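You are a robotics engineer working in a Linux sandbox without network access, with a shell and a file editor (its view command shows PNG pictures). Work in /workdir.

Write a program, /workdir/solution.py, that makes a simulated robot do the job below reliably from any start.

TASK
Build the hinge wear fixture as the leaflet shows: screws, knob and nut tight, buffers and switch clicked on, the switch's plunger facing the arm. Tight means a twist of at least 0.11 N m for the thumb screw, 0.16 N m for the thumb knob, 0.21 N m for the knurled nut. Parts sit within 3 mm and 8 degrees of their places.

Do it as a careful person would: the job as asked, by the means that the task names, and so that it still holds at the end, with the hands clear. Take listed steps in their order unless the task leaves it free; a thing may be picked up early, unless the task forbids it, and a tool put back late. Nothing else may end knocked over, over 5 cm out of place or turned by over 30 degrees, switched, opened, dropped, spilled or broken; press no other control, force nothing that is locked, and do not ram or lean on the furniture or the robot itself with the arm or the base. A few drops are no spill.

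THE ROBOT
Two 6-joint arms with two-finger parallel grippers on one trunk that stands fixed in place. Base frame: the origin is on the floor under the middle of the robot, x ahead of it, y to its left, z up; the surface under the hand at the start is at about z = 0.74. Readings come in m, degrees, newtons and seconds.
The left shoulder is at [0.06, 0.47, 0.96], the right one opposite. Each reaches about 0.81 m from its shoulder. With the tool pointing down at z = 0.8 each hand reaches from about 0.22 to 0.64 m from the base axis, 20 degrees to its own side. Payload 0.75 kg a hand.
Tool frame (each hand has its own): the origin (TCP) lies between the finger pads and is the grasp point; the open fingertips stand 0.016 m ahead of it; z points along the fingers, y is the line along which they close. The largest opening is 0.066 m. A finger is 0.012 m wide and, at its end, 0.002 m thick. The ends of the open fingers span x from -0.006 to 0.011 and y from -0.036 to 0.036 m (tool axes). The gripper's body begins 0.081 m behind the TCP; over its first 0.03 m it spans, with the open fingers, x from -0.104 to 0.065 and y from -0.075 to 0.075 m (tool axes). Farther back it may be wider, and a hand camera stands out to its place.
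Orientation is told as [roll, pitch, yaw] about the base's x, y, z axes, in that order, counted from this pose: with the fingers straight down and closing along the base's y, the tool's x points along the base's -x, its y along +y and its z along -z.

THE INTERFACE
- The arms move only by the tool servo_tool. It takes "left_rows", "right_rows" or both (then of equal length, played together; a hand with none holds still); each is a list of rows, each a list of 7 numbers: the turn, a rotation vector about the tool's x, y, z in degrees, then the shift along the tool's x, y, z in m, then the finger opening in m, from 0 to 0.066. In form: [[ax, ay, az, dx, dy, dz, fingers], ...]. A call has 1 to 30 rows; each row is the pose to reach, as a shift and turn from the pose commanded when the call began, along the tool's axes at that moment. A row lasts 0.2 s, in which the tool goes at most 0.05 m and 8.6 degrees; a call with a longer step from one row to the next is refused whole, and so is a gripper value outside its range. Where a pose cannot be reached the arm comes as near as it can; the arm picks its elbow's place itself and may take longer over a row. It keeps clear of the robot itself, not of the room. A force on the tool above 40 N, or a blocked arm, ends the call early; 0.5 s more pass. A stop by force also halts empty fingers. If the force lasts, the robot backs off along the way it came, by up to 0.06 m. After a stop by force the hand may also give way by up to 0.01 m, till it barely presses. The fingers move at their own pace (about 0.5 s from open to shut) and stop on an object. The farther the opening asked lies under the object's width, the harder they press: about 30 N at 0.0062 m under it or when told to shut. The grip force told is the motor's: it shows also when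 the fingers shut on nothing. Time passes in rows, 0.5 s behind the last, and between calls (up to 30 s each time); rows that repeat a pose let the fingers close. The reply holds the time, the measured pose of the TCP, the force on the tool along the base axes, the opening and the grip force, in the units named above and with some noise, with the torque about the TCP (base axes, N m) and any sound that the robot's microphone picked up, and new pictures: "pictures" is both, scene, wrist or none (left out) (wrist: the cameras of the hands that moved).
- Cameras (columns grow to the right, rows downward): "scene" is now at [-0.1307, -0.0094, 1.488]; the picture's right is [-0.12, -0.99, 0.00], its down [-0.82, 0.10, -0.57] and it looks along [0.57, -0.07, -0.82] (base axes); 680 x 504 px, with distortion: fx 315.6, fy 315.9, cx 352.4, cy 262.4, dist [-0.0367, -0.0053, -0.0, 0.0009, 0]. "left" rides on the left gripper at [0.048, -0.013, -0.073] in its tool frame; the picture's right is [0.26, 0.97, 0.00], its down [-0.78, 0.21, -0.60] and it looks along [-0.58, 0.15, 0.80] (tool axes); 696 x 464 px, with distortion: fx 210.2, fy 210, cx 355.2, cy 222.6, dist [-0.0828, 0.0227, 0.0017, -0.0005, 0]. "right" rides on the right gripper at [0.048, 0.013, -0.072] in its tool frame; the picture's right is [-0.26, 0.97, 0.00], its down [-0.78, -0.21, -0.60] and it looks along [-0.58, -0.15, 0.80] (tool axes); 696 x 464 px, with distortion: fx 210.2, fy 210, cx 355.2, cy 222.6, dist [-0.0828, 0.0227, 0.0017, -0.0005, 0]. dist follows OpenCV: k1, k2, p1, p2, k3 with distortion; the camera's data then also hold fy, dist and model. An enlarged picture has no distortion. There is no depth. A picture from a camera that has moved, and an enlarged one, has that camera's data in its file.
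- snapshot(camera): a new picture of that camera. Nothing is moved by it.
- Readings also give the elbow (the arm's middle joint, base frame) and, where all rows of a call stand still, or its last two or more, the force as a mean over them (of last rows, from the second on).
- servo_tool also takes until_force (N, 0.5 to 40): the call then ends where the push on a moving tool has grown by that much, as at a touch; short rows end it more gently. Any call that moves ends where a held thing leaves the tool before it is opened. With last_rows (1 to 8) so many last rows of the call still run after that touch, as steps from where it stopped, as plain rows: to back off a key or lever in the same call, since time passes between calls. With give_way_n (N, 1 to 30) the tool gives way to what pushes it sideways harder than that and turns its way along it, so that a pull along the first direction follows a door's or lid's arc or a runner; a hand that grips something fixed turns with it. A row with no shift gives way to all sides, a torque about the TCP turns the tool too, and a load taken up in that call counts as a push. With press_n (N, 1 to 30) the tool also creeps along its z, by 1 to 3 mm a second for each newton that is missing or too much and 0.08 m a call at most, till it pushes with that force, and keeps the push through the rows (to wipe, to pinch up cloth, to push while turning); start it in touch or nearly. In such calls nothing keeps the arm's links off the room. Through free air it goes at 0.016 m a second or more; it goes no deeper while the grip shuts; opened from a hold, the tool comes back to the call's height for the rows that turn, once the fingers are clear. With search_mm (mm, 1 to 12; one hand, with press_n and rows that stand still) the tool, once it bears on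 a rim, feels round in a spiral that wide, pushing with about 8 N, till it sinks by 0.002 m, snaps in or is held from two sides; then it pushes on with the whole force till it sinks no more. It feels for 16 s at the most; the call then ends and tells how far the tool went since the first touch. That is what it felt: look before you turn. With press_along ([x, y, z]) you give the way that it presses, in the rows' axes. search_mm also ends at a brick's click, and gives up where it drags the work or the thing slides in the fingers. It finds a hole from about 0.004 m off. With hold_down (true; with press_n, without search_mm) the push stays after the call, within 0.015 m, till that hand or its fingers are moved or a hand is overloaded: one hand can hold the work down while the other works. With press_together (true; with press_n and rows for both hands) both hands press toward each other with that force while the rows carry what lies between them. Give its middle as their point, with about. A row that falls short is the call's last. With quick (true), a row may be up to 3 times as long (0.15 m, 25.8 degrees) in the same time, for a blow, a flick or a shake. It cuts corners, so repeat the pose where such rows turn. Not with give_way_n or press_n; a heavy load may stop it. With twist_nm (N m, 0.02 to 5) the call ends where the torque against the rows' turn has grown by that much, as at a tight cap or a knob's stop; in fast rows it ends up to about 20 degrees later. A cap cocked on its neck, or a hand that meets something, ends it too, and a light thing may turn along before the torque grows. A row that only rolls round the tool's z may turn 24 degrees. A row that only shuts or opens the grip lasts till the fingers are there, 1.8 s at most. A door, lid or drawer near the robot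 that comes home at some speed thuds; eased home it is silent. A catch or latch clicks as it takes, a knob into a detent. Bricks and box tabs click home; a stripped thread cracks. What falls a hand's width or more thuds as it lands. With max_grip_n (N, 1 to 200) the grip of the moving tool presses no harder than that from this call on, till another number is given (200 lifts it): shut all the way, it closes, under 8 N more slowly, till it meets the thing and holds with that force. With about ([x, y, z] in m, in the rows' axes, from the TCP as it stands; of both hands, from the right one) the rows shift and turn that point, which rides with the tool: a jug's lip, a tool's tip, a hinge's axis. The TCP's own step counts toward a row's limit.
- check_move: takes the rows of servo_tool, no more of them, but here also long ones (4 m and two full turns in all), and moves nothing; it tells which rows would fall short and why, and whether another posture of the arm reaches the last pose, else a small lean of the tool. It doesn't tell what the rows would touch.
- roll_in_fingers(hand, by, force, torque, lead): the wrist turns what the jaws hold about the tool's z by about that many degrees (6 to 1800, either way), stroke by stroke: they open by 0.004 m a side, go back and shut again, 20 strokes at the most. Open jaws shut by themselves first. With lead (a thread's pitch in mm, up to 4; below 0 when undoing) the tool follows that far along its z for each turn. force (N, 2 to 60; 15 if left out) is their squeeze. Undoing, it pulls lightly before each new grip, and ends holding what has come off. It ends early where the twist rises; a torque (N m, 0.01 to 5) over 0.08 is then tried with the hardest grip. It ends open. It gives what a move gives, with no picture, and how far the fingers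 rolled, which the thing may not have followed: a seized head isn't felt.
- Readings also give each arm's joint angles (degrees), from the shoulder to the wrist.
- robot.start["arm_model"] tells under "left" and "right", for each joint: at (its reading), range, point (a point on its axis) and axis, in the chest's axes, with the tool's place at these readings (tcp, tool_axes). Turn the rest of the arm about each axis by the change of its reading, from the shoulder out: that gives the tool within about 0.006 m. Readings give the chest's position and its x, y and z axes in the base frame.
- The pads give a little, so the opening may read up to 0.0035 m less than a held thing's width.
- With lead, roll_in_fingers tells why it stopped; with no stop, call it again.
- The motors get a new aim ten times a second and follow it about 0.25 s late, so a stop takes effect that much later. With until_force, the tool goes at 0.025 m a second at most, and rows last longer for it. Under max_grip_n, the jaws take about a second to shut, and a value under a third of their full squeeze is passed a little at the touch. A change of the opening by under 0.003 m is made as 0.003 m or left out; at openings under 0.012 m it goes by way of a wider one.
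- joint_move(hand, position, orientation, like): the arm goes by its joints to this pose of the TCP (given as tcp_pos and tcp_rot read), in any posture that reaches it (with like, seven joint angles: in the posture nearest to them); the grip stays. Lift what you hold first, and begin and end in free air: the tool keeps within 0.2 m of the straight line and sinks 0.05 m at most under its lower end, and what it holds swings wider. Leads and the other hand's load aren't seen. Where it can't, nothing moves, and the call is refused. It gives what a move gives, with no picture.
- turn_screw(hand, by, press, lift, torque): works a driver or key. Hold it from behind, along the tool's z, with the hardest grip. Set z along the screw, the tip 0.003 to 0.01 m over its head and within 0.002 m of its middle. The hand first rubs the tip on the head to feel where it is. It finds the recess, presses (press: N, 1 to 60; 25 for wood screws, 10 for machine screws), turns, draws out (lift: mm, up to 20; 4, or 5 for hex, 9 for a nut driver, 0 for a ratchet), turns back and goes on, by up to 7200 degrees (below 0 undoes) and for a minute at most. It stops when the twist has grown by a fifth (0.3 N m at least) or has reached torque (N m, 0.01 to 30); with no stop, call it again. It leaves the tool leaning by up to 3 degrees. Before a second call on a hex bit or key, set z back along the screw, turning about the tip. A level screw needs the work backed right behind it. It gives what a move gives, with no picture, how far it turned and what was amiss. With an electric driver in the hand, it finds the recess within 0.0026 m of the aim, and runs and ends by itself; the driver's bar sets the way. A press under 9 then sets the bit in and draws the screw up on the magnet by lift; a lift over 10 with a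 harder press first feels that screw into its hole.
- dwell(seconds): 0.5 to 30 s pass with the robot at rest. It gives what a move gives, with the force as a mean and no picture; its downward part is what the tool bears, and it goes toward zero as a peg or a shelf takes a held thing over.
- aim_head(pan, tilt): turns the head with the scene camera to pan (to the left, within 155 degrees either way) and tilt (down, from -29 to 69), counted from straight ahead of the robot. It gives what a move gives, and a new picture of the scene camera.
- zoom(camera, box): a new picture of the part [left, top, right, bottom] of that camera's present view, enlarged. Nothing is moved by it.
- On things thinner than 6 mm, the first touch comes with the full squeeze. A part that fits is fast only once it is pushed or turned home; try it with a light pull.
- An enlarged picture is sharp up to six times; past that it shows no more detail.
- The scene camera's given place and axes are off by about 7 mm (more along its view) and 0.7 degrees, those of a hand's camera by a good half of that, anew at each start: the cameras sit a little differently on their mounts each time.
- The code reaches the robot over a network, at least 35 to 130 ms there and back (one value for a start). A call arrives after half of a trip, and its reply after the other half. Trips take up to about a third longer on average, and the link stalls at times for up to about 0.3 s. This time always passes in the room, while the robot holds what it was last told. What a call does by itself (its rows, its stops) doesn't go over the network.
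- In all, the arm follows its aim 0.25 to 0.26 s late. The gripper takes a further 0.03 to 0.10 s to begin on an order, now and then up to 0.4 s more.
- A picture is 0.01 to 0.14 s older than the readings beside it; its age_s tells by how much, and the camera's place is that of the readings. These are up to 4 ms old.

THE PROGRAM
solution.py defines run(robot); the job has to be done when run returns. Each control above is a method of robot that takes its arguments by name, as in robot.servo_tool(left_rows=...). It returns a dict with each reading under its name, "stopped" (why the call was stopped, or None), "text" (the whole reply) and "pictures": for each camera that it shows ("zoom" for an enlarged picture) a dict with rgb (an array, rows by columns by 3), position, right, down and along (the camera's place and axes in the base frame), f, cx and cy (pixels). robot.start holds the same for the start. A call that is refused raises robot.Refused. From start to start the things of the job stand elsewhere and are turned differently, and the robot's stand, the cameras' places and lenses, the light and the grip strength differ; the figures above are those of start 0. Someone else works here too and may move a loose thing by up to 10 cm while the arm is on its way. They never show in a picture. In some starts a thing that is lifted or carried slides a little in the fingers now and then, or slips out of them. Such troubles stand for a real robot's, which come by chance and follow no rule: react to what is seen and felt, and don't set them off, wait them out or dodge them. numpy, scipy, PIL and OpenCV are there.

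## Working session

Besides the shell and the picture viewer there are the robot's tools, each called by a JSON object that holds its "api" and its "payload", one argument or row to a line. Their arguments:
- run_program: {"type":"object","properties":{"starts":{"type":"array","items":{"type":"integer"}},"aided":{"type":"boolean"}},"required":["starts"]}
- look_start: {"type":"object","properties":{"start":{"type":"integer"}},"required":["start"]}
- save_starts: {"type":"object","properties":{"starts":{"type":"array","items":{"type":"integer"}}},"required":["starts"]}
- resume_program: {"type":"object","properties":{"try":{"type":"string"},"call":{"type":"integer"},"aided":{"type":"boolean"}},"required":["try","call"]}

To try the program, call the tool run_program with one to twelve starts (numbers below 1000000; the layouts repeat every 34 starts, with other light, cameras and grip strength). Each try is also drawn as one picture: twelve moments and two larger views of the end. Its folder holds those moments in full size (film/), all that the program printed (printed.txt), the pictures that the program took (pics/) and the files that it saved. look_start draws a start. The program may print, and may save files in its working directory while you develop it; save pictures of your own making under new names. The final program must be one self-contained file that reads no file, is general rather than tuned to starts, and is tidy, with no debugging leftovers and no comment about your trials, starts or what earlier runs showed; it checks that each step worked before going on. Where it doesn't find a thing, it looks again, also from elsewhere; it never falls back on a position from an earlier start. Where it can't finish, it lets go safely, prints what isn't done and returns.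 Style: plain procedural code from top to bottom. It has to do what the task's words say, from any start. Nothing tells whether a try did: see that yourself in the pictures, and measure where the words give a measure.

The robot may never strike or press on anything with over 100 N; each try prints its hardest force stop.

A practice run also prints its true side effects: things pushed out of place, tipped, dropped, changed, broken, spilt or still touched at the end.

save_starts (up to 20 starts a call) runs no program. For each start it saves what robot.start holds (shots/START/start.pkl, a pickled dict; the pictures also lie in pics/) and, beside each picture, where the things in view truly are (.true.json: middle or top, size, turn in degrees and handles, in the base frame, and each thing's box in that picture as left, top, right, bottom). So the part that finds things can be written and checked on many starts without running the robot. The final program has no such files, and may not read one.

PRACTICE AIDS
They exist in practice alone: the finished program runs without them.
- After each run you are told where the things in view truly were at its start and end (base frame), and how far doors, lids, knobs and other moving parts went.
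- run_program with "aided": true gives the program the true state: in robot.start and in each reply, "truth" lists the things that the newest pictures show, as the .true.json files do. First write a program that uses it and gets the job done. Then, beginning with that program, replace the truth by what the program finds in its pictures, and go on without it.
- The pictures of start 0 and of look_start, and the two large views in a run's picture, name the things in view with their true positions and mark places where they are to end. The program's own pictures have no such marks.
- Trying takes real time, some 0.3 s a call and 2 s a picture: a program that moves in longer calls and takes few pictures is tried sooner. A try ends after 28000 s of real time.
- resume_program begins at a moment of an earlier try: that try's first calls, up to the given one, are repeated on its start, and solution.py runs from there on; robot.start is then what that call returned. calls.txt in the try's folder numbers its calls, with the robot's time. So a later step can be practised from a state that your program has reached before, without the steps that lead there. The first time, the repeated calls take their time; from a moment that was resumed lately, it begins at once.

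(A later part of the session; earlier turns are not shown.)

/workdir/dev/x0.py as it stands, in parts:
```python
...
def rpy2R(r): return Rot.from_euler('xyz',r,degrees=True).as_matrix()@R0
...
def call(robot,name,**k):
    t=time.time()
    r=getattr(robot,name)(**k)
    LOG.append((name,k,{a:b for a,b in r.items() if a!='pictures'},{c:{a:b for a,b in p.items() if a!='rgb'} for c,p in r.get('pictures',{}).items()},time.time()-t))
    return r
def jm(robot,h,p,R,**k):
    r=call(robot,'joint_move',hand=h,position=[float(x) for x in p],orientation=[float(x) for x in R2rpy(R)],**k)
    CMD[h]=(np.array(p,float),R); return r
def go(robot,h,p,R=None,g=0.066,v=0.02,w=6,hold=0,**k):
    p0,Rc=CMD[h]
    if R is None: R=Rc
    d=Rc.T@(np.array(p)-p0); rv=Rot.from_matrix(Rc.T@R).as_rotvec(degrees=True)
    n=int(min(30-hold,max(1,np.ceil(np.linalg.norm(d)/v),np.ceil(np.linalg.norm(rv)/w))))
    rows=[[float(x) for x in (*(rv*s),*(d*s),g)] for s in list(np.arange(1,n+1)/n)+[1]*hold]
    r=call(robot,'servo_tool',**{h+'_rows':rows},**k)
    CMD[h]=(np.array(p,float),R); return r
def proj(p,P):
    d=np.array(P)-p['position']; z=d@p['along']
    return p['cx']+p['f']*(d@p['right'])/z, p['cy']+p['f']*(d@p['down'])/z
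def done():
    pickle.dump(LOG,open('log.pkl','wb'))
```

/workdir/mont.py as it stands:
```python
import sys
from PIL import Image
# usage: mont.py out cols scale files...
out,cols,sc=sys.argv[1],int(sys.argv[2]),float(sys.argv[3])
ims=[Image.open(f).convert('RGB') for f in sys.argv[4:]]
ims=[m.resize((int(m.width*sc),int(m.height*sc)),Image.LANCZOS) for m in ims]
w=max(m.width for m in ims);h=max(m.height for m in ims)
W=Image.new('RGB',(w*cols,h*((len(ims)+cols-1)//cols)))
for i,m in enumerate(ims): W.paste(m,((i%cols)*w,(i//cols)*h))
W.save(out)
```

```bash
cd /workdir/runs/003_start0/pics; python3 /workdir/mont.py /tmp/m.png 3 1 004_zoom.png 006_zoom.png 010_right.png 015_left.png 016_zoom.png 102_zoom.png 104_zoom.png 107_zoom.png 011_left.png; cd ..; python3 -c "
import pickle,numpy as np
L=pickle.load(open('log.pkl','rb'))
for i,(n,k,r,p,t) in enumerate(L):
    if n=='servo_tool' and i<100: print(i,np.round(np.array(k['left_rows'][-1][3:6])*1000).astype(int), np.round((np.array(r['left_tcp_pos'])-[0.42,0.16,0.88])*1000,1), r['left_tcp_rot'], r['left_force'], r['time'], r['left_finger_gap'],r['left_finger_force'])
print(L[-1][3], L[-3][2]['text'][:50])
"
```

```text
14 [-1  1  0] [ -3.2   2.2 -16.5] [0.2, 2.3, -40.3] [6.5, -5.3, -3.5] 17.9 0.066 0.0
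15 [-1  1  0] [ -3.2   2.2 -16.3] [0.2, 2.2, -40.3] [2.4, -2.0, -3.5] 18.9 0.066 0.0
16 [-1  1  0] [ -2.7   2.6 -16.1] [0.2, 2.2, -40.2] [0.2, -0.3, -4.7] 19.7 0.066 0.0
17 [-1  1  0] [ -1.2   3.2 -15. ] [0.2, 2.1, -40.2] [-2.4, 1.6, -3.0] 20.6 0.066 0.0
18 [-1  1  0] [ -0.3   2.5 -14. ] [0.1, 2.0, -40.2] [-2.7, 3.1, -3.2] 21.6 0.066 0.1
19 [-1  1  0] [  1.6   2.4 -12.4] [0.1, 1.7, -40.2] [-4.0, 3.9, -2.7] 22.4 0.066 0.1
20 [-1  1  0] [  2.7   2.2 -11.3] [0.1, 1.6, -40.2] [-5.2, 4.4, -1.7] 23.3 0.066 0.1
21 [-1  1  0] [  3.2   2.  -10.7] [0.1, 1.5, -40.2] [-4.6, 4.5, -1.4] 24.2 0.066 0.0
22 [ 1 -1  0] [  3.4   2.  -10.6] [0.1, 1.5, -40.1] [-5.0, 4.2, -1.8] 25.0 0.066 0.1
23 [ 1 -1  0] [  3.4   1.9 -10.5] [0.1, 1.5, -40.1] [-0.3, 1.2, 0.2] 25.9 0.066 0.2
24 [ 1 -1  0] [  3.4   1.9 -10.5] [0.1, 1.5, -40.1] [2.4, -1.7, -0.6] 26.7 0.066 0.0
25 [ 1 -1  0] [  2.6   2.4 -11.4] [0.1, 1.6, -40.1] [7.1, -4.8, -1.3] 27.6 0.066 0.1
26 [ 1 -1  0] [  2.5   2.5 -11.4] [0.1, 1.6, -40.1] [5.9, -5.6, -0.8] 28.6 0.066 0.1
27 [ 1 -1  0] [  1.    3.4 -13.2] [0.1, 1.9, -40.1] [7.7, -5.7, -0.5] 29.5 0.066 0.1
28 [ 1 -1  0] [  0.2   3.6 -13.7] [0.1, 2.0, -40.1] [9.0, -6.4, -1.3] 30.3 0.066 0.0
29 [ 1 -1  0] [ -1.6   3.8 -15.1] [0.1, 2.2, -40.1] [10.1, -7.9, -2.3] 31.2 0.066 0.0
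30 [ 1 -1  0] [ -2.5   3.8 -16.5] [0.1, 2.3, -40.1] [9.4, -8.7, -2.9] 32.0 0.066 0.0
31 [ 1 -1  0] [ -4.3   4.3 -16.6] [0.1, 2.3, -40.1] [10.8, -8.4, -2.2] 32.9 0.066 0.1
32 [ 1 -1  0] [ -4.6   4.  -16.4] [0.1, 2.3, -40.1] [9.1, -6.8, -2.4] 33.7 0.066 0.0
33 [ 1 -1  0] [ -6.2   4.1 -16.7] [0.1, 2.3, -40.1] [10.1, -8.3, -2.4] 34.6 0.066 0.1
34 [-1  1  0] [ -6.2   4.  -16.5] [0.1, 2.3, -40.1] [4.0, -4.3, -4.0] 35.5 0.066 0.0
35 [-1  1  0] [ -6.2   3.9 -16.3] [0.1, 2.3, -40.1] [0.4, -0.9, -3.5] 36.3 0.066 0.2
36 [-1  1  0] [ -6.1   4.1 -16.1] [0.1, 2.2, -40.1] [1.8, -0.2, -4.4] 37.2 0.066 0.1
37 [-1  1  0] [ -5.6   3.4 -14.8] [0.1, 2.1, -40.1] [-2.1, 1.1, -3.4] 38.0 0.066 0.0
38 [1 1 0] [ -4.7   3.3 -14.3] [0.1, 2.0, -40.2] [-2.8, 2.1, -3.3] 38.9 0.066 0.0
39 [1 1 0] [ -4.2   3.7 -14.1] [0.1, 2.0, -40.2] [2.0, -2.1, -2.7] 39.7 0.066 0.1
40 [1 1 0] [ -3.4   4.6 -13.8] [0.1, 2.0, -40.2] [4.1, -5.5, -2.1] 40.6 0.066 0.0
41 [1 1 0] [ -3.1   5.1 -13.7] [0.1, 1.9, -40.2] [7.9, -6.6, -0.6] 41.4 0.066 0.0
42 [1 1 0] [ -2.6   5.7 -13.7] [0.1, 1.9, -40.2] [7.3, -7.0, -2.1] 42.3 0.066 0.0
43 [1 1 0] [ -3.5   7.5 -15.4] [0.1, 2.3, -40.1] [9.8, -8.2, -3.0] 43.1 0.066 0.0
44 [1 1 0] [ -2.8   8.6 -15.7] [0.1, 2.3, -40.1] [8.9, -8.3, -3.4] 44.0 0.066 0.1
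45 [1 1 0] [ -2.9   9.9 -16.5] [0.1, 2.3, -40.1] [10.0, -9.0, -3.0] 44.9 0.066 0.1
46 [-1 -1  0] [ -2.9  10.  -16.3] [0.1, 2.3, -40.1] [7.4, -6.9, -3.2] 45.7 0.066 0.1
47 [-1 -1  0] [ -2.9  10.  -16.1] [0.1, 2.3, -40.1] [5.6, -3.7, -3.9] 46.6 0.066 0.1
48 [-1 -1  0] [ -2.6   9.8 -15.9] [0.1, 2.3, -40.1] [1.9, -1.8, -4.3] 47.4 0.066 0.1
49 [-1 -1  0] [ -3.2   9.2 -15.7] [0.1, 2.2, -40.0] [2.0, -2.1, -3.3] 48.2 0.066 0.0
50 [-1 -1  0] [ -2.9   7.7 -14.7] [0.1, 2.0, -40.0] [-1.6, 2.4, -2.9] 49.1 0.066 0.1
51 [-1 -1  0] [ -3.6   6.9 -14.2] [0.1, 2.0, -40.1] [-2.5, 1.8, -3.3] 50.0 0.066 0.1
52 [-1 -1  0] [ -2.7   6.1 -13. ] [0.1, 1.9, -40.1] [-2.8, 3.6, -2.5] 50.8 0.066 0.1
53 [-1 -1  0] [ -3.2   5.2 -12.5] [0.1, 1.8, -40.1] [-3.7, 3.1, -2.0] 51.6 0.066 0.1
54 [-1 -1  0] [ -3.    3.2 -10.9] [0.1, 1.6, -40.1] [-4.8, 4.5, -2.2] 52.5 0.066 0.0
55 [-1 -1  0] [-3.3  1.9 -9.6] [0.1, 1.5, -40.1] [-4.8, 4.7, -1.6] 53.4 0.066 0.1
56 [-1 -1  0] [-3.3  1.6 -9.5] [0.1, 1.5, -40.1] [-5.4, 5.4, -1.5] 54.2 0.066 0.1
57 [-1 -1  0] [-3.   0.  -8.3] [0.1, 1.4, -40.1] [-6.2, 5.4, -0.6] 55.1 0.066 0.1
58 [1 1 0] [-2.9 -0.1 -8.2] [0.1, 1.4, -40.1] [-1.5, 1.6, -0.2] 56.0 0.066 0.1
59 [1 1 0] [-2.9 -0.1 -8.2] [0.1, 1.4, -40.1] [1.3, -1.0, 1.7] 56.8 0.066 0.0
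60 [1 1 0] [-2.9 -0.1 -8.2] [0.1, 1.3, -40.1] [3.3, -3.7, 1.3] 57.7 0.066 0.0
61 [1 1 0] [-2.8  1.  -9.1] [0.1, 1.4, -40.2] [3.8, -4.9, 2.4] 58.5 0.066 0.0
62 [ 0  0 -1] [-2.8  1.1 -9.2] [0.1, 1.4, -40.2] [4.1, -3.8, -0.1] 59.4 0.066 0.0
63 [ 0  0 -1] [-2.9  1.2 -9.2] [0.1, 1.4, -40.2] [3.2, -2.5, -1.0] 60.2 0.066 0.0
64 [ 0  0 -1] [-3.1  1.5 -9.2] [0.1, 1.5, -40.2] [3.5, -2.2, -1.2] 61.1 0.066 0.1
65 [ 0  0 -1] [-4.  2. -9.] [0.1, 1.8, -40.2] [-0.7, 0.2, -2.5] 61.9 0.066 0.1
66 [ 0  0 -1] [-4.1  2.1 -8.9] [0.1, 1.8, -40.1] [1.1, -0.3, -2.9] 62.8 0.066 0.0
67 [ 0  0 -1] [-4.5  2.5 -8.7] [0.1, 2.0, -40.1] [0.7, 0.4, -2.7] 63.7 0.066 0.0
68 [ 0  0 -1] [-5.   2.7 -8.4] [0.1, 2.2, -40.1] [-1.1, 2.0, -4.0] 64.6 0.066 0.1
69 [ 0  0 -1] [-4.9  2.6 -8.1] [0.1, 2.1, -40.1] [-0.2, 0.6, -4.0] 65.4 0.066 0.0
70 [0 0 1] [-4.8  2.5 -7.9] [0.1, 2.1, -40.1] [0.0, 0.8, -3.3] 66.4 0.066 0.0
71 [0 0 1] [-4.6  2.8 -7.7] [0.1, 2.1, -40.1] [0.9, -1.4, -2.5] 67.2 0.066 0.1
72 [0 0 1] [-4.5  2.7 -7.5] [0.1, 2.1, -40.1] [1.1, -1.2, -1.6] 68.1 0.066 0.1
73 [0 0 1] [-4.2  2.5 -7.4] [0.1, 1.9, -40.1] [1.6, -0.5, -0.6] 68.9 0.066 0.0
74 [0 0 1] [-3.6  1.9 -7.3] [0.1, 1.7, -40.1] [2.8, -3.0, 0.0] 69.8 0.066 0.1
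75 [0 0 1] [-3.2  1.6 -7.3] [0.1, 1.6, -40.1] [3.9, -2.8, 0.9] 70.6 0.066 0.0
76 [0 0 1] [-3.1  1.1 -7.4] [0.1, 1.5, -40.1] [0.8, -1.5, 0.3] 71.5 0.066 0.0
77 [0 0 1] [-2.7  0.7 -7.5] [0.1, 1.3, -40.1] [3.9, -3.3, 0.1] 72.4 0.066 0.1
78 [0 0 1] [-2.4  1.  -7.9] [0.1, 1.2, -40.1] [3.4, -4.2, 1.7] 73.2 0.066 0.0
79 [0 0 1] [-2.2  0.9 -8.3] [0.1, 1.1, -40.1] [2.9, -3.4, 2.4] 74.1 0.066 0.1
80 [0 0 1] [-2.5  1.2 -8.9] [0.1, 1.2, -40.1] [1.8, -1.7, 2.7] 74.9 0.066 0.1
81 [0 0 1] [-2.3  1.  -9. ] [0.0, 1.1, -40.1] [-1.3, 0.5, 1.8] 75.8 0.066 0.1
82 [ 0  0 -1] [-2.3  1.1 -9.1] [0.0, 1.1, -40.1] [3.2, -2.2, 2.8] 76.6 0.066 0.1
83 [ 0  0 -1] [-2.4  1.2 -9.3] [0.0, 1.1, -40.1] [2.9, -2.8, 2.0] 77.5 0.066 0.0
84 [ 0  0 -1] [-2.5  1.3 -9.4] [0.0, 1.1, -40.1] [-1.3, 1.3, 0.0] 78.3 0.066 0.1
85 [ 0  0 -1] [-2.8  1.6 -9.4] [0.0, 1.2, -40.1] [-1.3, 0.5, -1.2] 79.2 0.066 0.1
86 [0 0 0] [-2.8  1.6 -9.4] [0.0, 1.3, -40.2] [2.2, -3.0, -0.1] 80.8 0.0401 0.0
88 [0 0 0] [-2.9  1.7 -9.4] [0.0, 1.3, -40.2] [2.8, -2.6, -0.1] 82.7 0.0199 0.0
90 [0 0 0] [-2.9  1.7 -9.6] [0.0, 1.3, -40.2] [2.6, -2.7, -1.4] 84.5 0.0 23.7
{'zoom': {'position': array([0.3735, 0.1812, 0.9434]), 'right': array([0.4272, 0.9041, 0.0055]), 'down': array([ 0.7347, -0.3508,  0.5807]), 'along': array([ 0.5269, -0.244 , -0.8142]), 'f': 598.4, 'cx': 345.1, 'cy': 306.3, 'age_s': 0.121}} 2.85 times; it has an f, cx and cy of its own
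```

View /tmp/m.png

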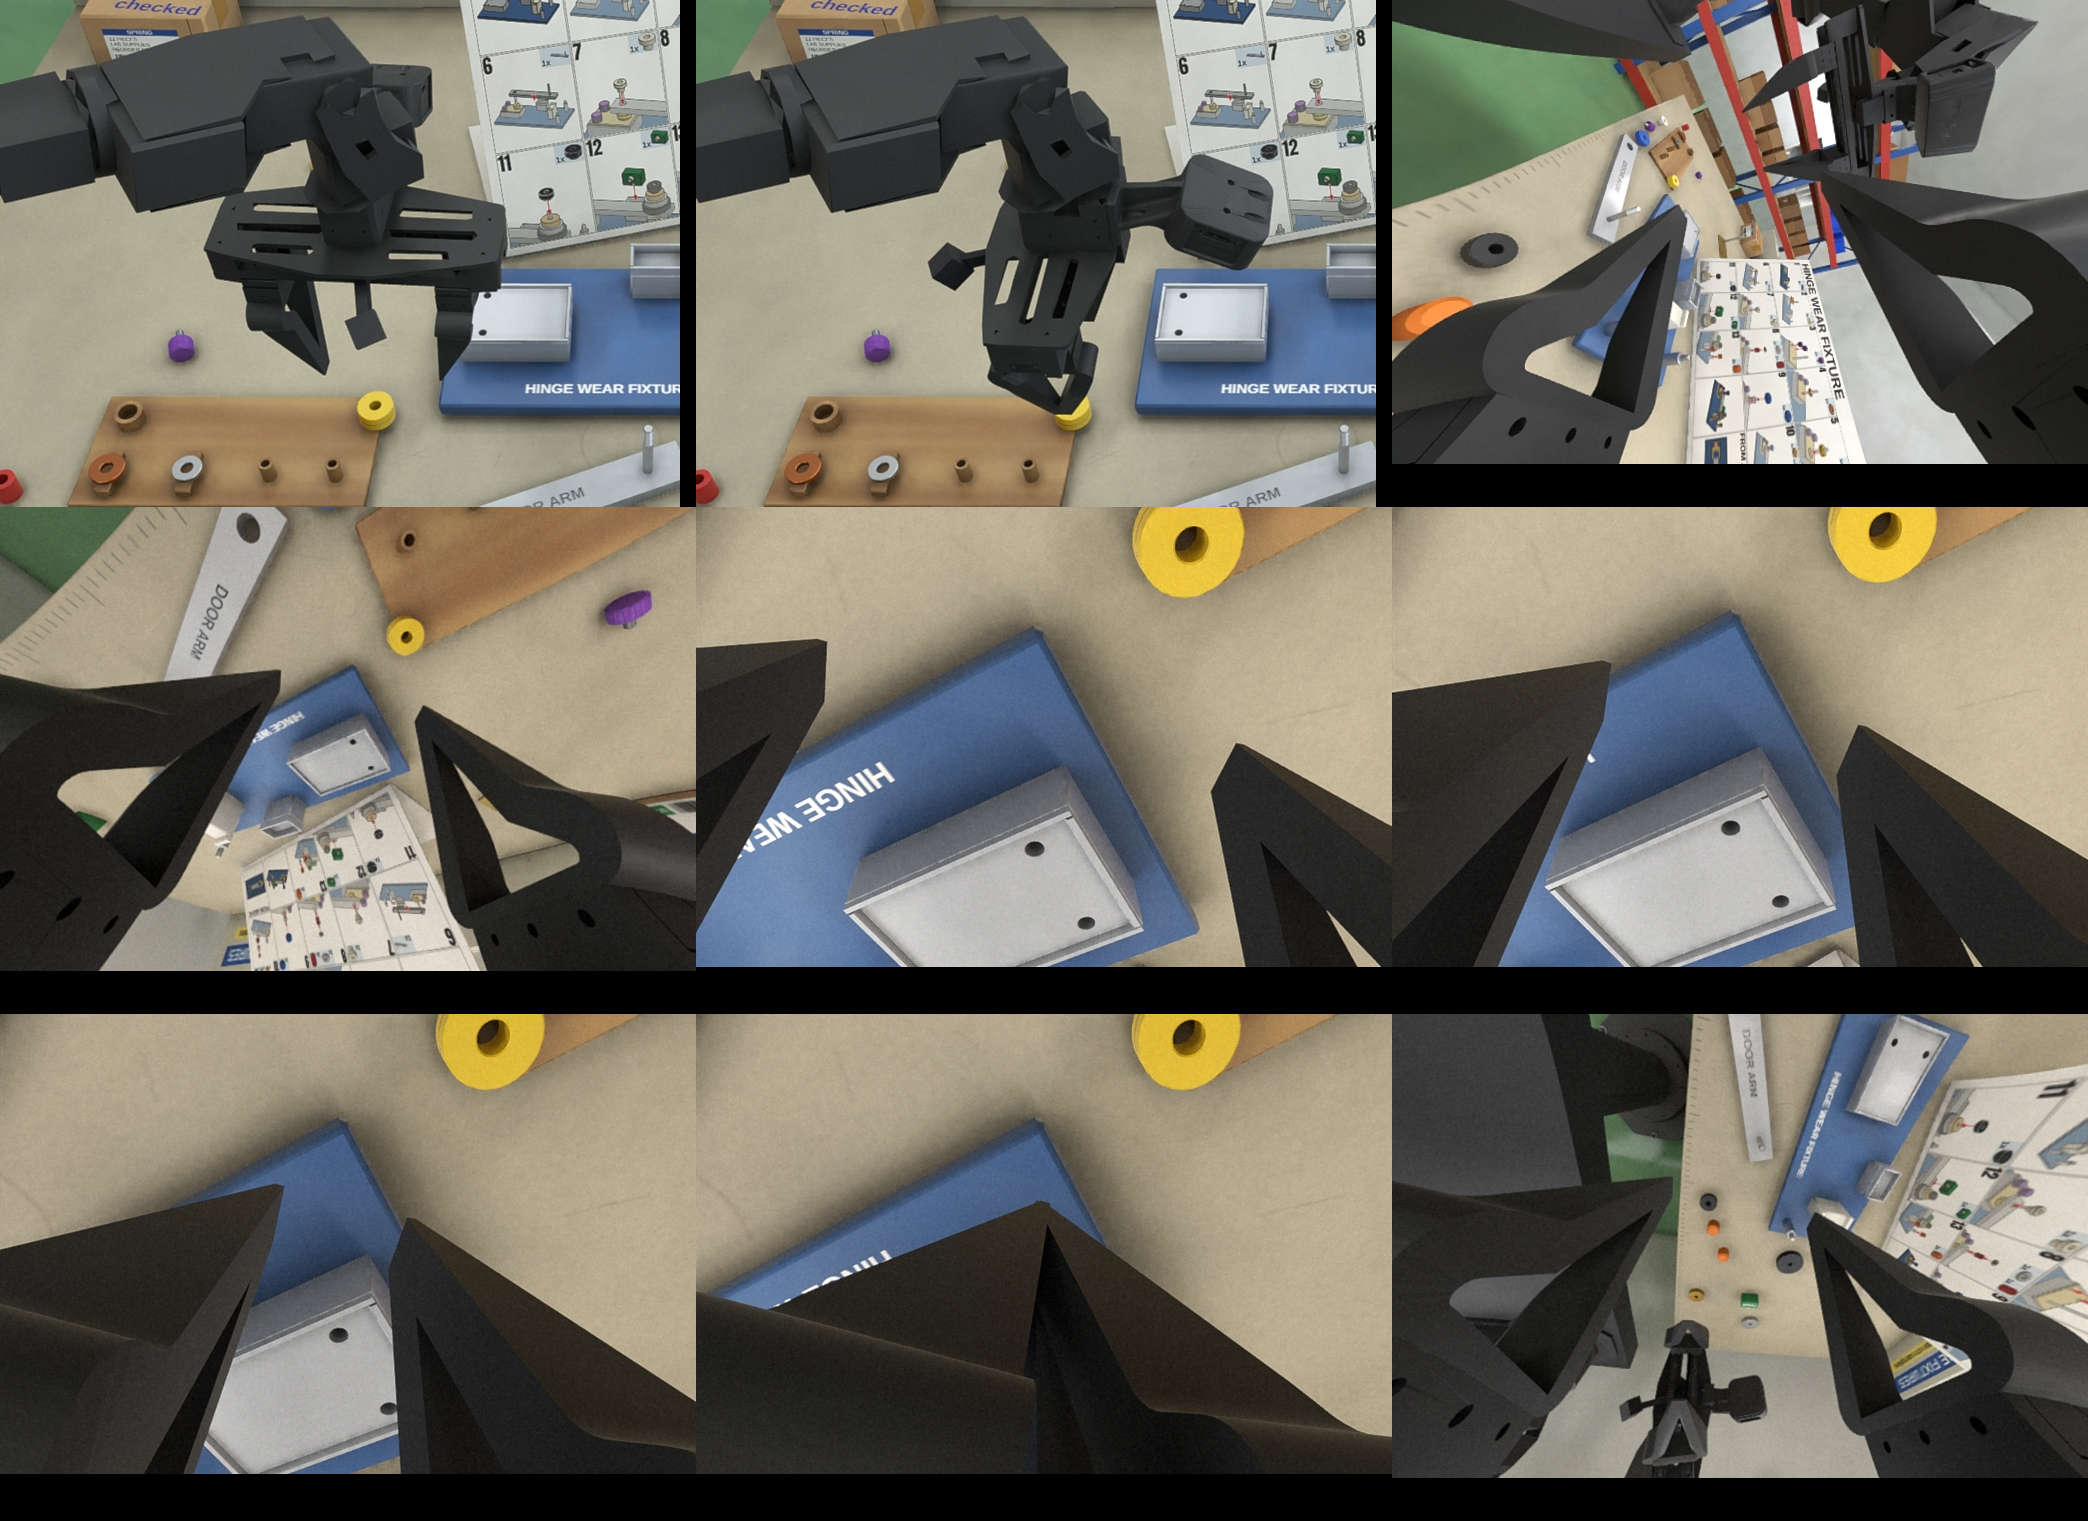

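```bash
cd /workdir; cat >> dev/x0.py <<'E'
def tool(h,p,tilt=0,spin=0):
    S=np.array([0.06,0.47 if h=='left' else -0.47])
    az=np.degrees(np.arctan2(p[1]-S[1],p[0]-S[0]))
    return Rot.from_euler('z',az,degrees=True).as_matrix()@Rot.from_euler('y',180-tilt,degrees=True).as_matrix()@Rot.from_euler('z',spin,degrees=True).as_matrix()
CAM={'left':([0.048,-0.013,-0.073],[0.26,0.97,0],[-0.78,0.21,-0.6],[-0.58,0.15,0.8]),'right':([0.048,0.013,-0.072],[-0.26,0.97,0],[-0.78,-0.21,-0.6],[-0.58,-0.15,0.8])}
def wzoom(robot,h,r,P,half):
    R=rpy2R(r[h+'_tcp_rot']); t=np.array(r[h+'_tcp_pos'])
    c,a,b,d=[np.array(x) for x in CAM[h]]
    q=R.T@(np.array(P)-t)-c
    u,v=355+210*(q@a)/(q@d),222+210*(q@b)/(q@d)
    u=np.clip(u,half,696-half); v=np.clip(v,half*2/3,464-half*2/3)
    return call(robot,'zoom',camera=h,box=[float(x) for x in (u-half,v-half*2/3,u+half,v+half*2/3)])
E
cat dev/x0.py > solution.py; cat >> solution.py <<'E'
def run(robot):
    jm(robot,'right',[0.30,-0.50,1.05],rpy2R([0,0,0]))
    jm(robot,'left',[0.30,0.50,1.05],rpy2R([0,0,0]))
    r=call(robot,'aim_head',pan=0,tilt=48); p=r['pictures']['scene']
    u,v=proj(p,[0.505,0,0.77]); call(robot,'zoom',camera='scene',box=[u-60,v-45,u+60,v+45])
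    F=np.array([0.505,0,0.76])
    for h,sg in (('left',1),('right',-1)):
        for p,t,s in [((0.48,0.12,0.9),0,0),((0.48,0.12,0.9),0,60),((0.48,0.12,0.9),0,-60),((0.48,0.12,0.9),0,140),((0.48,0.12,0.9),0,-140),
                      ((0.35,0.05,0.9),0,0),((0.35,0.05,0.9),0,-90),((0.35,0.2,0.9),0,0),((0.35,0.2,0.9),0,50),((0.5,0.25,0.9),0,-30),((0.5,0.25,0.9),-20,0),
                      ((0.52,0.0,0.9),30,0),((0.52,0.0,0.9),30,160),((0.5,0.05,0.88),45,0),((0.5,0.05,0.88),45,-165),((0.45,0.08,0.86),15,0),((0.45,0.08,0.97),0,0),((0.48,0.12,0.9),0,0)]:
            p=np.array(p)*[1,sg,1]
            try:
                r=jm(robot,h,p,tool(h,p,t,s*sg))
                r=call(robot,'dwell',seconds=0.5)
                wzoom(robot,h,r,F,200)
            except robot.Refused as e: print(h,p,t,s,e)
        jm(robot,h,[0.30,0.50*sg,1.05],rpy2R([0,0,0]))
    p=np.array([0.505,0.19,0.85]); jm(robot,'left',p,rpy2R([0,0,0]))
    r=go(robot,'left',[0.505,0.19,0.79],g=0.0,hold=2); print(r['left_tcp_pos'])
    r=go(robot,'left',[0.505,0.19,0.775],g=0.0,v=0.005); print(r['left_tcp_pos'])
    for y in (0.16,0.15,0.14,0.13,0.11,0.09,0.07):
        r=go(robot,'left',[0.505,y,0.775],g=0.0,v=0.005); print(y,r['left_tcp_pos'],r['left_force'],r['stopped'])
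        if r['stopped']: break
    go(robot,'left',[0.505,0.15,0.9],g=0.0)
    done()
E
```

```text
(no output)
```

{"api": "run_program", "payload": {
  "starts": [0]
}}

```text
start 0: the program ran to its end; ended at 154 s after 122 calls; force stops 1, the hardest at 40 N; side effects: none; picture: runs/004_start0/film.png
truly, at the start (base frame, m): hinge fixture middle [0.505, 0.0, 0.775], turned -90.0 degrees; pin bracket middle [0.723, 0.274, 0.782], turned 116.0 degrees; thrust washer middle [0.37, 0.395, 0.758], turned -90.0 degrees; thrust bearing middle [0.426, 0.203, 0.755], turned -131.0 degrees; door arm middle [0.347, 0.059, 0.772], turned -68.0 degrees; flanged bush middle [0.31, 0.323, 0.749], turned -44.0 degrees; spacer sleeve middle [0.36, 0.469, 0.75], turned 175.0 degrees; top washer middle [0.37, 0.335, 0.758], turned -90.0 degrees; black load disc middle [0.499, -0.228, 0.746], turned -46.0 degrees; silver load disc middle [0.471, -0.461, 0.746], turned -124.0 degrees; gold load disc middle [0.32, -0.371, 0.746], turned 136.0 degrees; thumb screw middle [0.498, 0.379, 0.749], turned 20.0 degrees; thumb screw middle [0.301, 0.249, 0.749], turned -125.0 degrees; thumb knob middle [0.316, 0.196, 0.748], turned 75.0 degrees; knurled nut middle [0.319, -0.123, 0.748], turned -90.0 degrees; count switch middle [0.444, -0.362, 0.753], turned 4.0 degrees
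truly, at the end (base frame, m): hinge fixture middle [0.506, -0.002, 0.775], turned -91.0 degrees; pin bracket middle [0.723, 0.274, 0.782], turned 116.0 degrees; thrust washer middle [0.37, 0.395, 0.758], turned -90.0 degrees; thrust bearing middle [0.426, 0.203, 0.755], turned -131.0 degrees; door arm middle [0.347, 0.059, 0.772], turned -68.0 degrees; flanged bush middle [0.31, 0.323, 0.749], turned -44.0 degrees; spacer sleeve middle [0.36, 0.469, 0.75], turned 175.0 degrees; top washer middle [0.37, 0.335, 0.758], turned -90.0 degrees; black load disc middle [0.499, -0.228, 0.746], turned -46.0 degrees; silver load disc middle [0.471, -0.461, 0.746], turned -124.0 degrees; gold load disc middle [0.32, -0.371, 0.746], turned 136.0 degrees; thumb screw middle [0.498, 0.379, 0.749], turned 20.0 degrees; thumb screw middle [0.301, 0.249, 0.749], turned -125.0 degrees; thumb knob middle [0.316, 0.196, 0.748], turned 75.0 degrees; knurled nut middle [0.319, -0.123, 0.748], turned -90.0 degrees; count switch middle [0.444, -0.362, 0.753], turned 4.0 degrees
[0.5027, 0.1901, 0.7863]
[0.5027, 0.19, 0.7712]
0.16 [0.5015, 0.1641, 0.7679] [-12.0, 8.3, 2.1] None
0.15 [0.5024, 0.1611, 0.7676] [-14.9, 12.5, 4.9] None
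0.14 [0.5029, 0.1608, 0.7676] [-23.9, 20.7, 13.1] None
0.13 [0.508, 0.1612, 0.7681] [1.4, -0.1, 0.7] stopped in row 3 (left hand): the force on the tool passed its limit at 40 N (the readings are from after the stop); the commanded pose is now the measured one
```

```bash
cd /workdir/runs/004_start0; cat printed.txt | head -5; ls pics/*zoom.png | wc -l; python3 /workdir/mont.py /tmp/m.png 6 0.48 $(ls pics/*zoom.png | head -24); ls film
```

```text
[0.5027, 0.1901, 0.7863]
[0.5027, 0.19, 0.7712]
0.16 [0.5015, 0.1641, 0.7679] [-12.0, 8.3, 2.1] None
0.15 [0.5024, 0.1611, 0.7676] [-14.9, 12.5, 4.9] None
0.14 [0.5029, 0.1608, 0.7676] [-23.9, 20.7, 13.1] None
37
00_0s.png
01_10s.png
02_30s.png
03_41s.png
04_53s.png
05_65s.png
06_82s.png
07_93s.png
08_106s.png
09_119s.png
10_143s.png
11_154s.png
```

View /tmp/m.png

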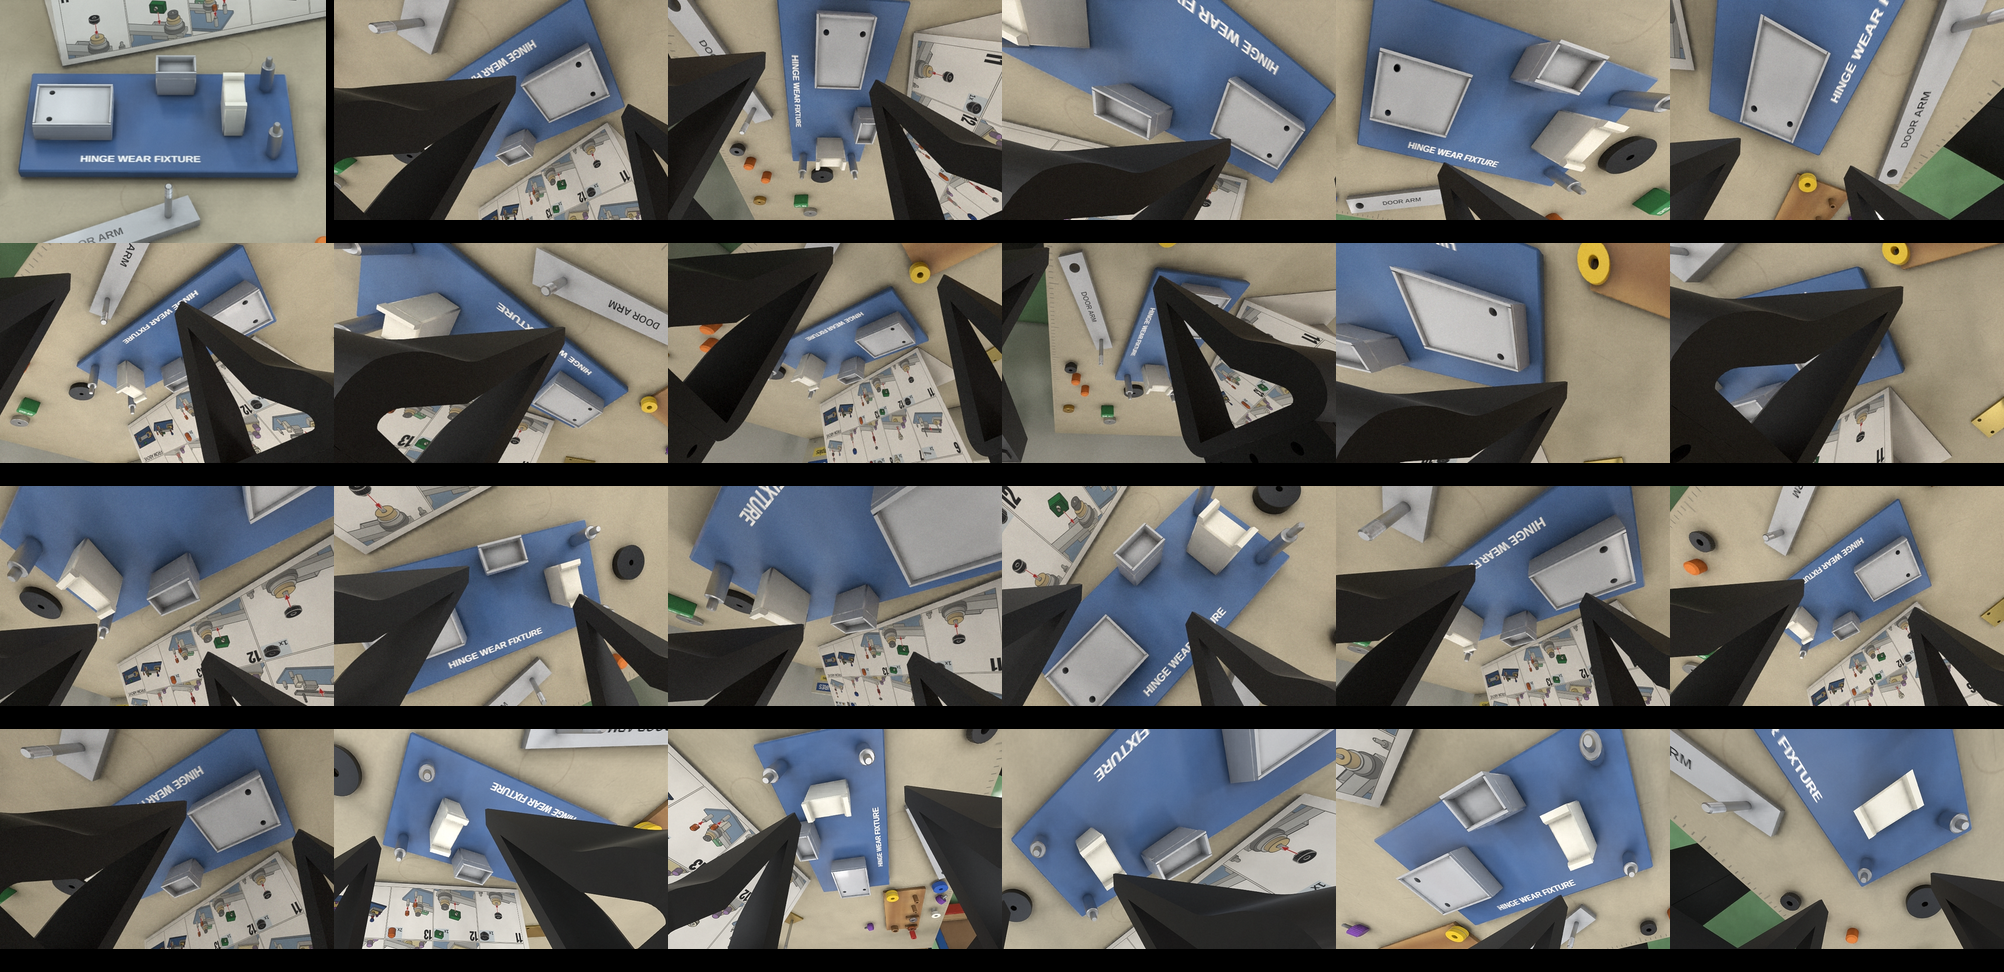

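```bash
cd /workdir; cat > dev/util.py <<'E'
import numpy as np, json, cv2, pickle, glob, os
from PIL import Image
def load(f):
    f=f[:-4] if f.endswith('.png') else f
    d=json.load(open(f+'.json'))
    d={k:(np.array(v) if isinstance(v,list) else v) for k,v in d.items()}
    d['rgb']=np.array(Image.open(f+'.png').convert('RGB'))
    return d
def grid(f,out,box=None,sc=2.5,step=20):
    im=np.array(Image.open(f).convert('RGB'))
    if box is None: box=(0,0,im.shape[1],im.shape[0])
    x0,y0,x1,y1=box
    im=cv2.resize(im[y0:y1,x0:x1],None,fx=sc,fy=sc,interpolation=cv2.INTER_CUBIC)
    for x in range((x0+step-1)//step*step,x1,step):
        for y in range((y0+step-1)//step*step,y1,step):
            cv2.circle(im,(int((x-x0+.5)*sc),int((y-y0+.5)*sc)),1,(255,0,0),-1)
        if x%(2*step)==0: cv2.putText(im,str(x),(int((x-x0)*sc)-12,12),0,0.4,(255,0,0))
    for y in range((y0+step-1)//step*step,y1,step):
        if y%(2*step)==0: cv2.putText(im,str(y),(0,int((y-y0)*sc)+4),0,0.4,(255,0,0))
    Image.fromarray(im).save(out)
E
cd runs/004_start0; ls pics/*zoom.png | head -37 | tr '\n' ' '; cd /workdir/dev; python3 -c "
from util import *
fs=sorted(glob.glob('../runs/004_start0/pics/*zoom.png'))
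grid(fs[0],'/tmp/m.png',(20,90,660,400),2.6)
print({k:v for k,v in load(fs[0]).items() if k!='rgb'})
"; python3 /workdir/mont.py /tmp/m2.png 2 1.3 $(ls ../runs/004_start0/pics/*zoom.png | sed -n '5p;16p;23p;24p')
```

```text
pics/004_zoom.png pics/007_zoom.png pics/011_zoom.png pics/014_zoom.png pics/018_zoom.png pics/022_zoom.png pics/026_zoom.png pics/029_zoom.png pics/033_zoom.png pics/036_zoom.png pics/040_zoom.png pics/043_zoom.png pics/047_zoom.png pics/051_zoom.png pics/054_zoom.png pics/058_zoom.png pics/062_zoom.png pics/065_zoom.png pics/069_zoom.png pics/074_zoom.png pics/077_zoom.png pics/081_zoom.png pics/085_zoom.png pics/089_zoom.png pics/092_zoom.png pics/096_zoom.png pics/099_zoom.png pics/103_zoom.png pics/106_zoom.png pics/110_zoom.png pics/113_zoom.png pics/117_zoom.png pics/120_zoom.png pics/124_zoom.png pics/127_zoom.png pics/131_zoom.png pics/134_zoom.png {'position': array([-1.2220e-01, -1.0000e-04,  1.4981e+00]), 'right': array([-5.e-04, -1.e+00,  0.e+00]), 'down': array([-7.429e-01,  4.000e-04, -6.694e-01]), 'along': array([ 6.694e-01, -3.000e-04, -7.429e-01]), 'f': 1774.7, 'cx': 340.9, 'cy': 213.8, 'age_s': 0.092}
```

View /tmp/m.png

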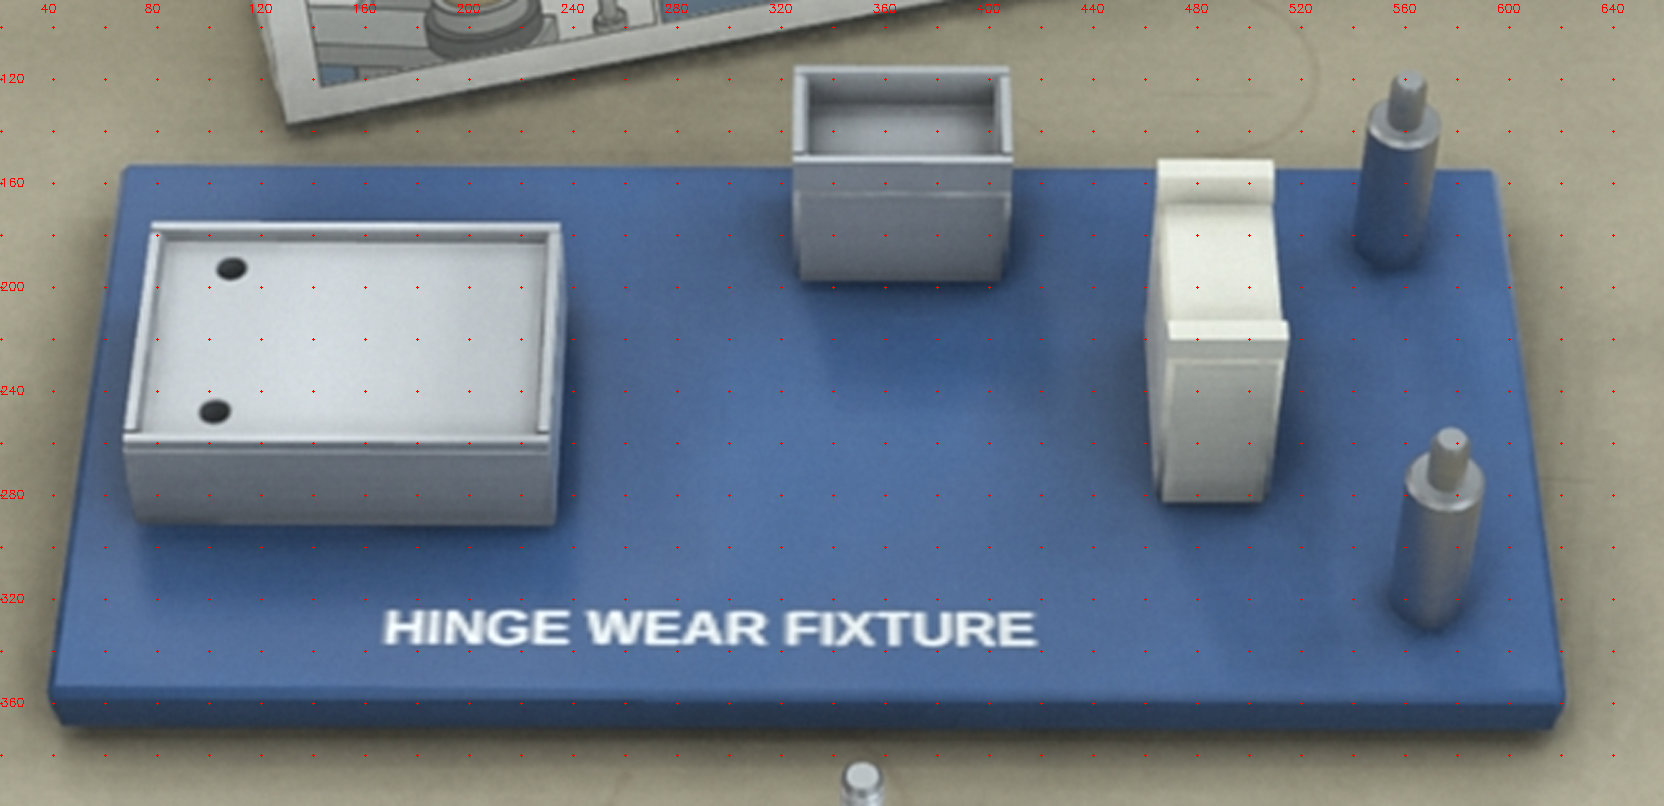

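View /tmp/m2.png

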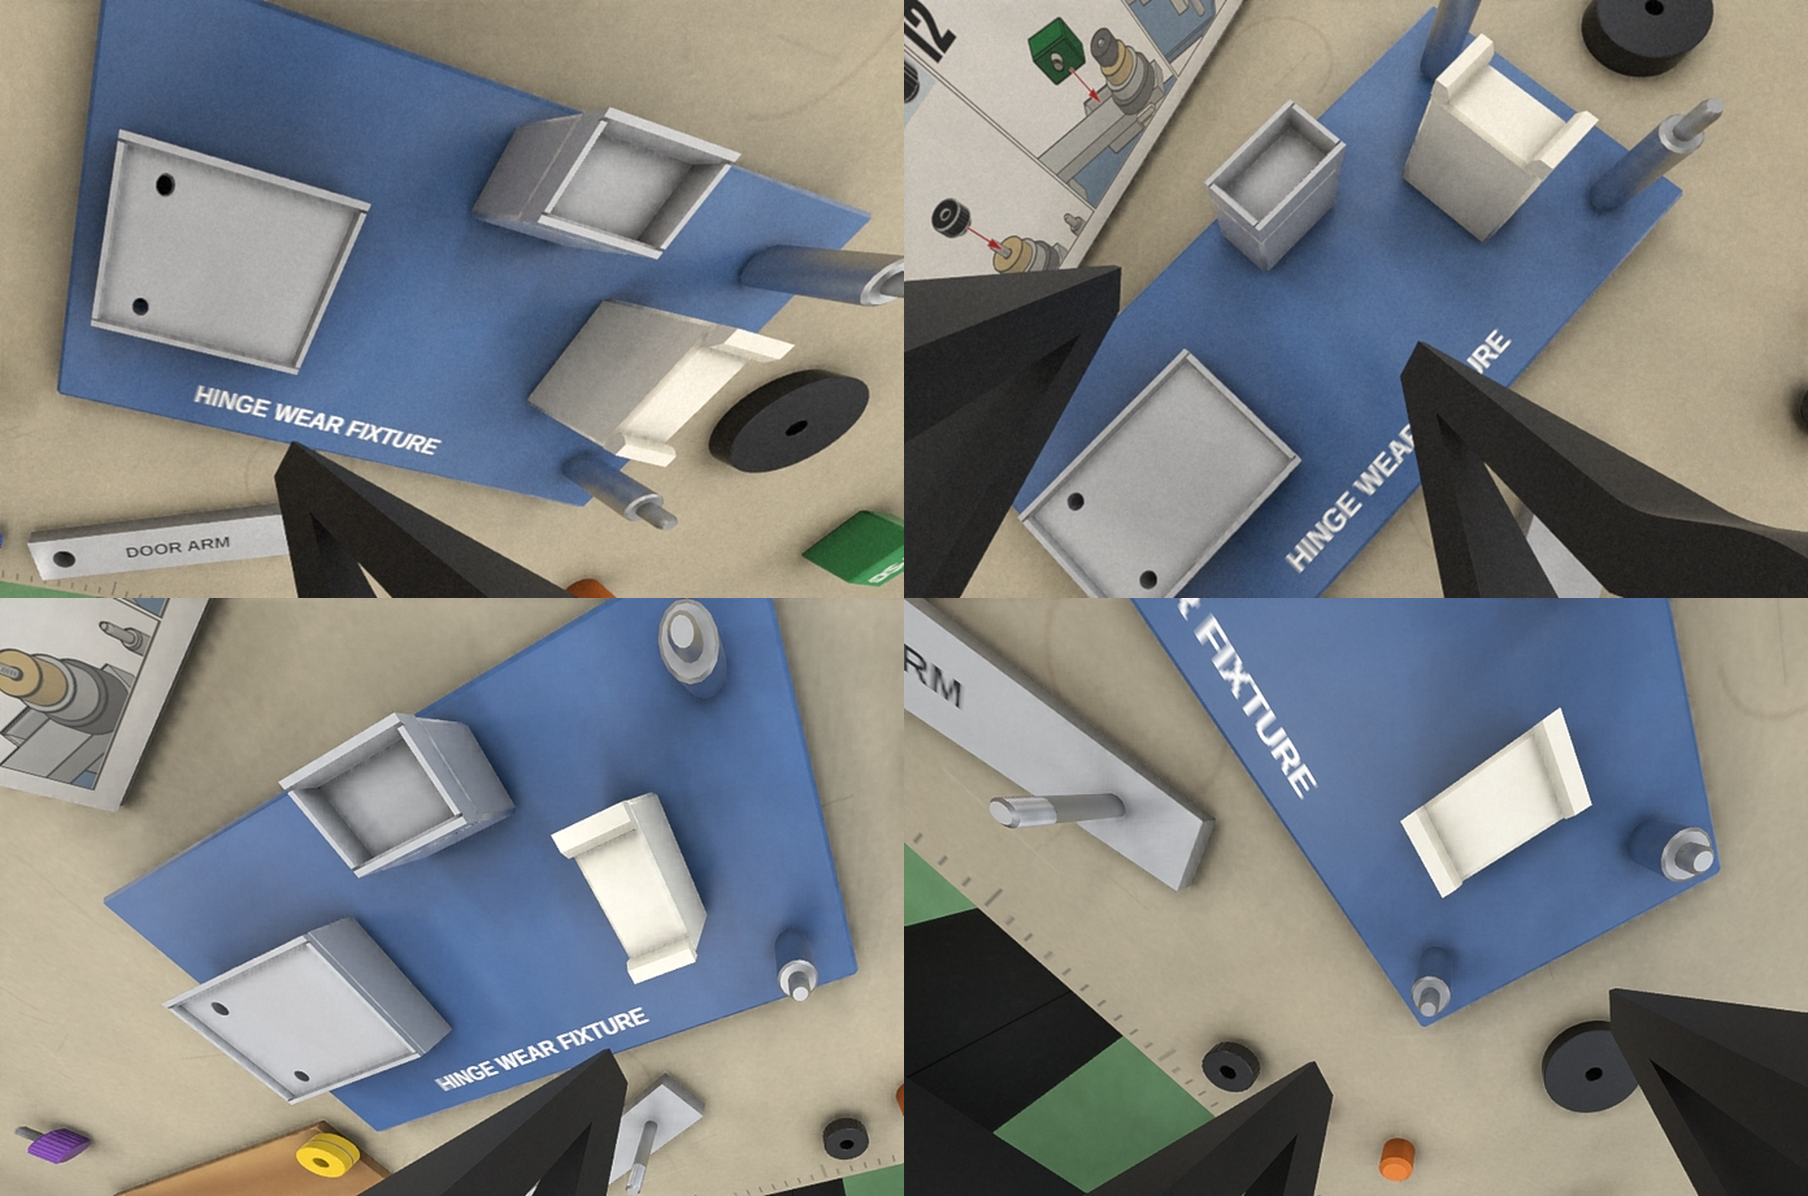

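```bash
cd /workdir/dev; cat > g1.py <<'E'
from util import *
from scipy.optimize import least_squares
from scipy.spatial.transform import Rotation as Rot
p=load('../runs/004_start0/pics/004_zoom')
Rc=np.stack([p['right'],p['down'],p['along']],1)
Rf=Rot.from_euler('z',-90,degrees=True).as_matrix()
P0=dict(t=12,bx0=-145,bx1=-55,bw=32,bh=40,hx=-130,hy=18,hz=36,sx0=5,sx1=50,sy0=40,sy1=68,sh=50,rx0=82,rx1=106,rw=27,rh=69,px=135,py=52,ph=66,ps=55)
names=list(P0)
def pts(g):
    globals().update(g)
    return [((-154,74,t),(124,166)),((154,74,t),(1494,171)),((155,-75,t-1),(1565,703)),((-155,-75,t-1),(48,690)),((-154,-75,1),(62,725)),((154,-75,1),(1553,731)),
    ((bx0,bw,bh),(152,223)),((bx1,bw,bh),(560,224)),((bx1,-bw,bh),(550,436)),((bx0,-bw,bh),(124,434)),((bx0,-bw,t),(136,523)),((bx1,-bw,t),(556,526)),
    ((hx,hy,hz),(231,268)),((hx,-hy,hz),(214,411)),
    ((sx0,sy1,sh),(795,66)),((sx1,sy1,sh),(1010,67)),((sx1,sy0,sh),(1013,156)),((sx0,sy0,sh),(792,155)),((sx0,sy0,t),(801,281)),((sx1,sy0,t),(1001,282)),
    ((rx0,rw,rh),(1158,159)),((rx1,rw,rh),(1273,160)),((rx0,-rw,rh),(1168,336)),((rx1,-rw,rh),(1288,337)),((rx0+1,-rw,t),(1163,502)),((rx1-1,-rw,t),(1264,502)),
    ((px,py,ph),(1408,82)),((px,py,ps),(1404,121)),((px,py,t),(1388,250)),((px,-py,ph),(1451,439)),((px,-py,ps),(1444,480)),((px,-py,t),(1428,606))]
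def res(x):
    L=pts(dict(zip(names,x[6:])))
    X=np.array([a for a,b in L])/1000@Rf.T+[0.505,0,0.74]; uv=np.array([b for a,b in L])/2.6+[20,90]-0.5
    q=(X-p['position']-x[:3])@(Rot.from_rotvec(x[3:6]).as_matrix()@Rc)
    return np.r_[(q[:,:2]/q[:,2:]*p['f']+[p['cx'],p['cy']]-uv).ravel(),x[:3]/0.01]
s=least_squares(res,np.r_[np.zeros(6),list(P0.values())])
print(s.x[:6],np.std(s.fun),{k:round(v,1) for k,v in zip(names,s.x[6:].tolist())})
E
python3 g1.py
```

```text
[-0.02073636 -0.00251364  0.00585489 -0.00522656  0.00169386  0.00167056] 0.7557689586175079 {'t': 12.4, 'bx0': -141.2, 'bx1': -53.3, 'bw': 30.1, 'bh': 40.5, 'hx': -123.7, 'hy': 20.2, 'hz': 36.8, 'sx0': -3.1, 'sx1': 43.1, 'sy0': 39.4, 'sy1': 66.3, 'sh': 52.5, 'rx0': 73.3, 'rx1': 97.3, 'rw': 24.4, 'rh': 66.6, 'px': 128.3, 'py': 50.4, 'ph': 64.5, 'ps': 52.2}
```

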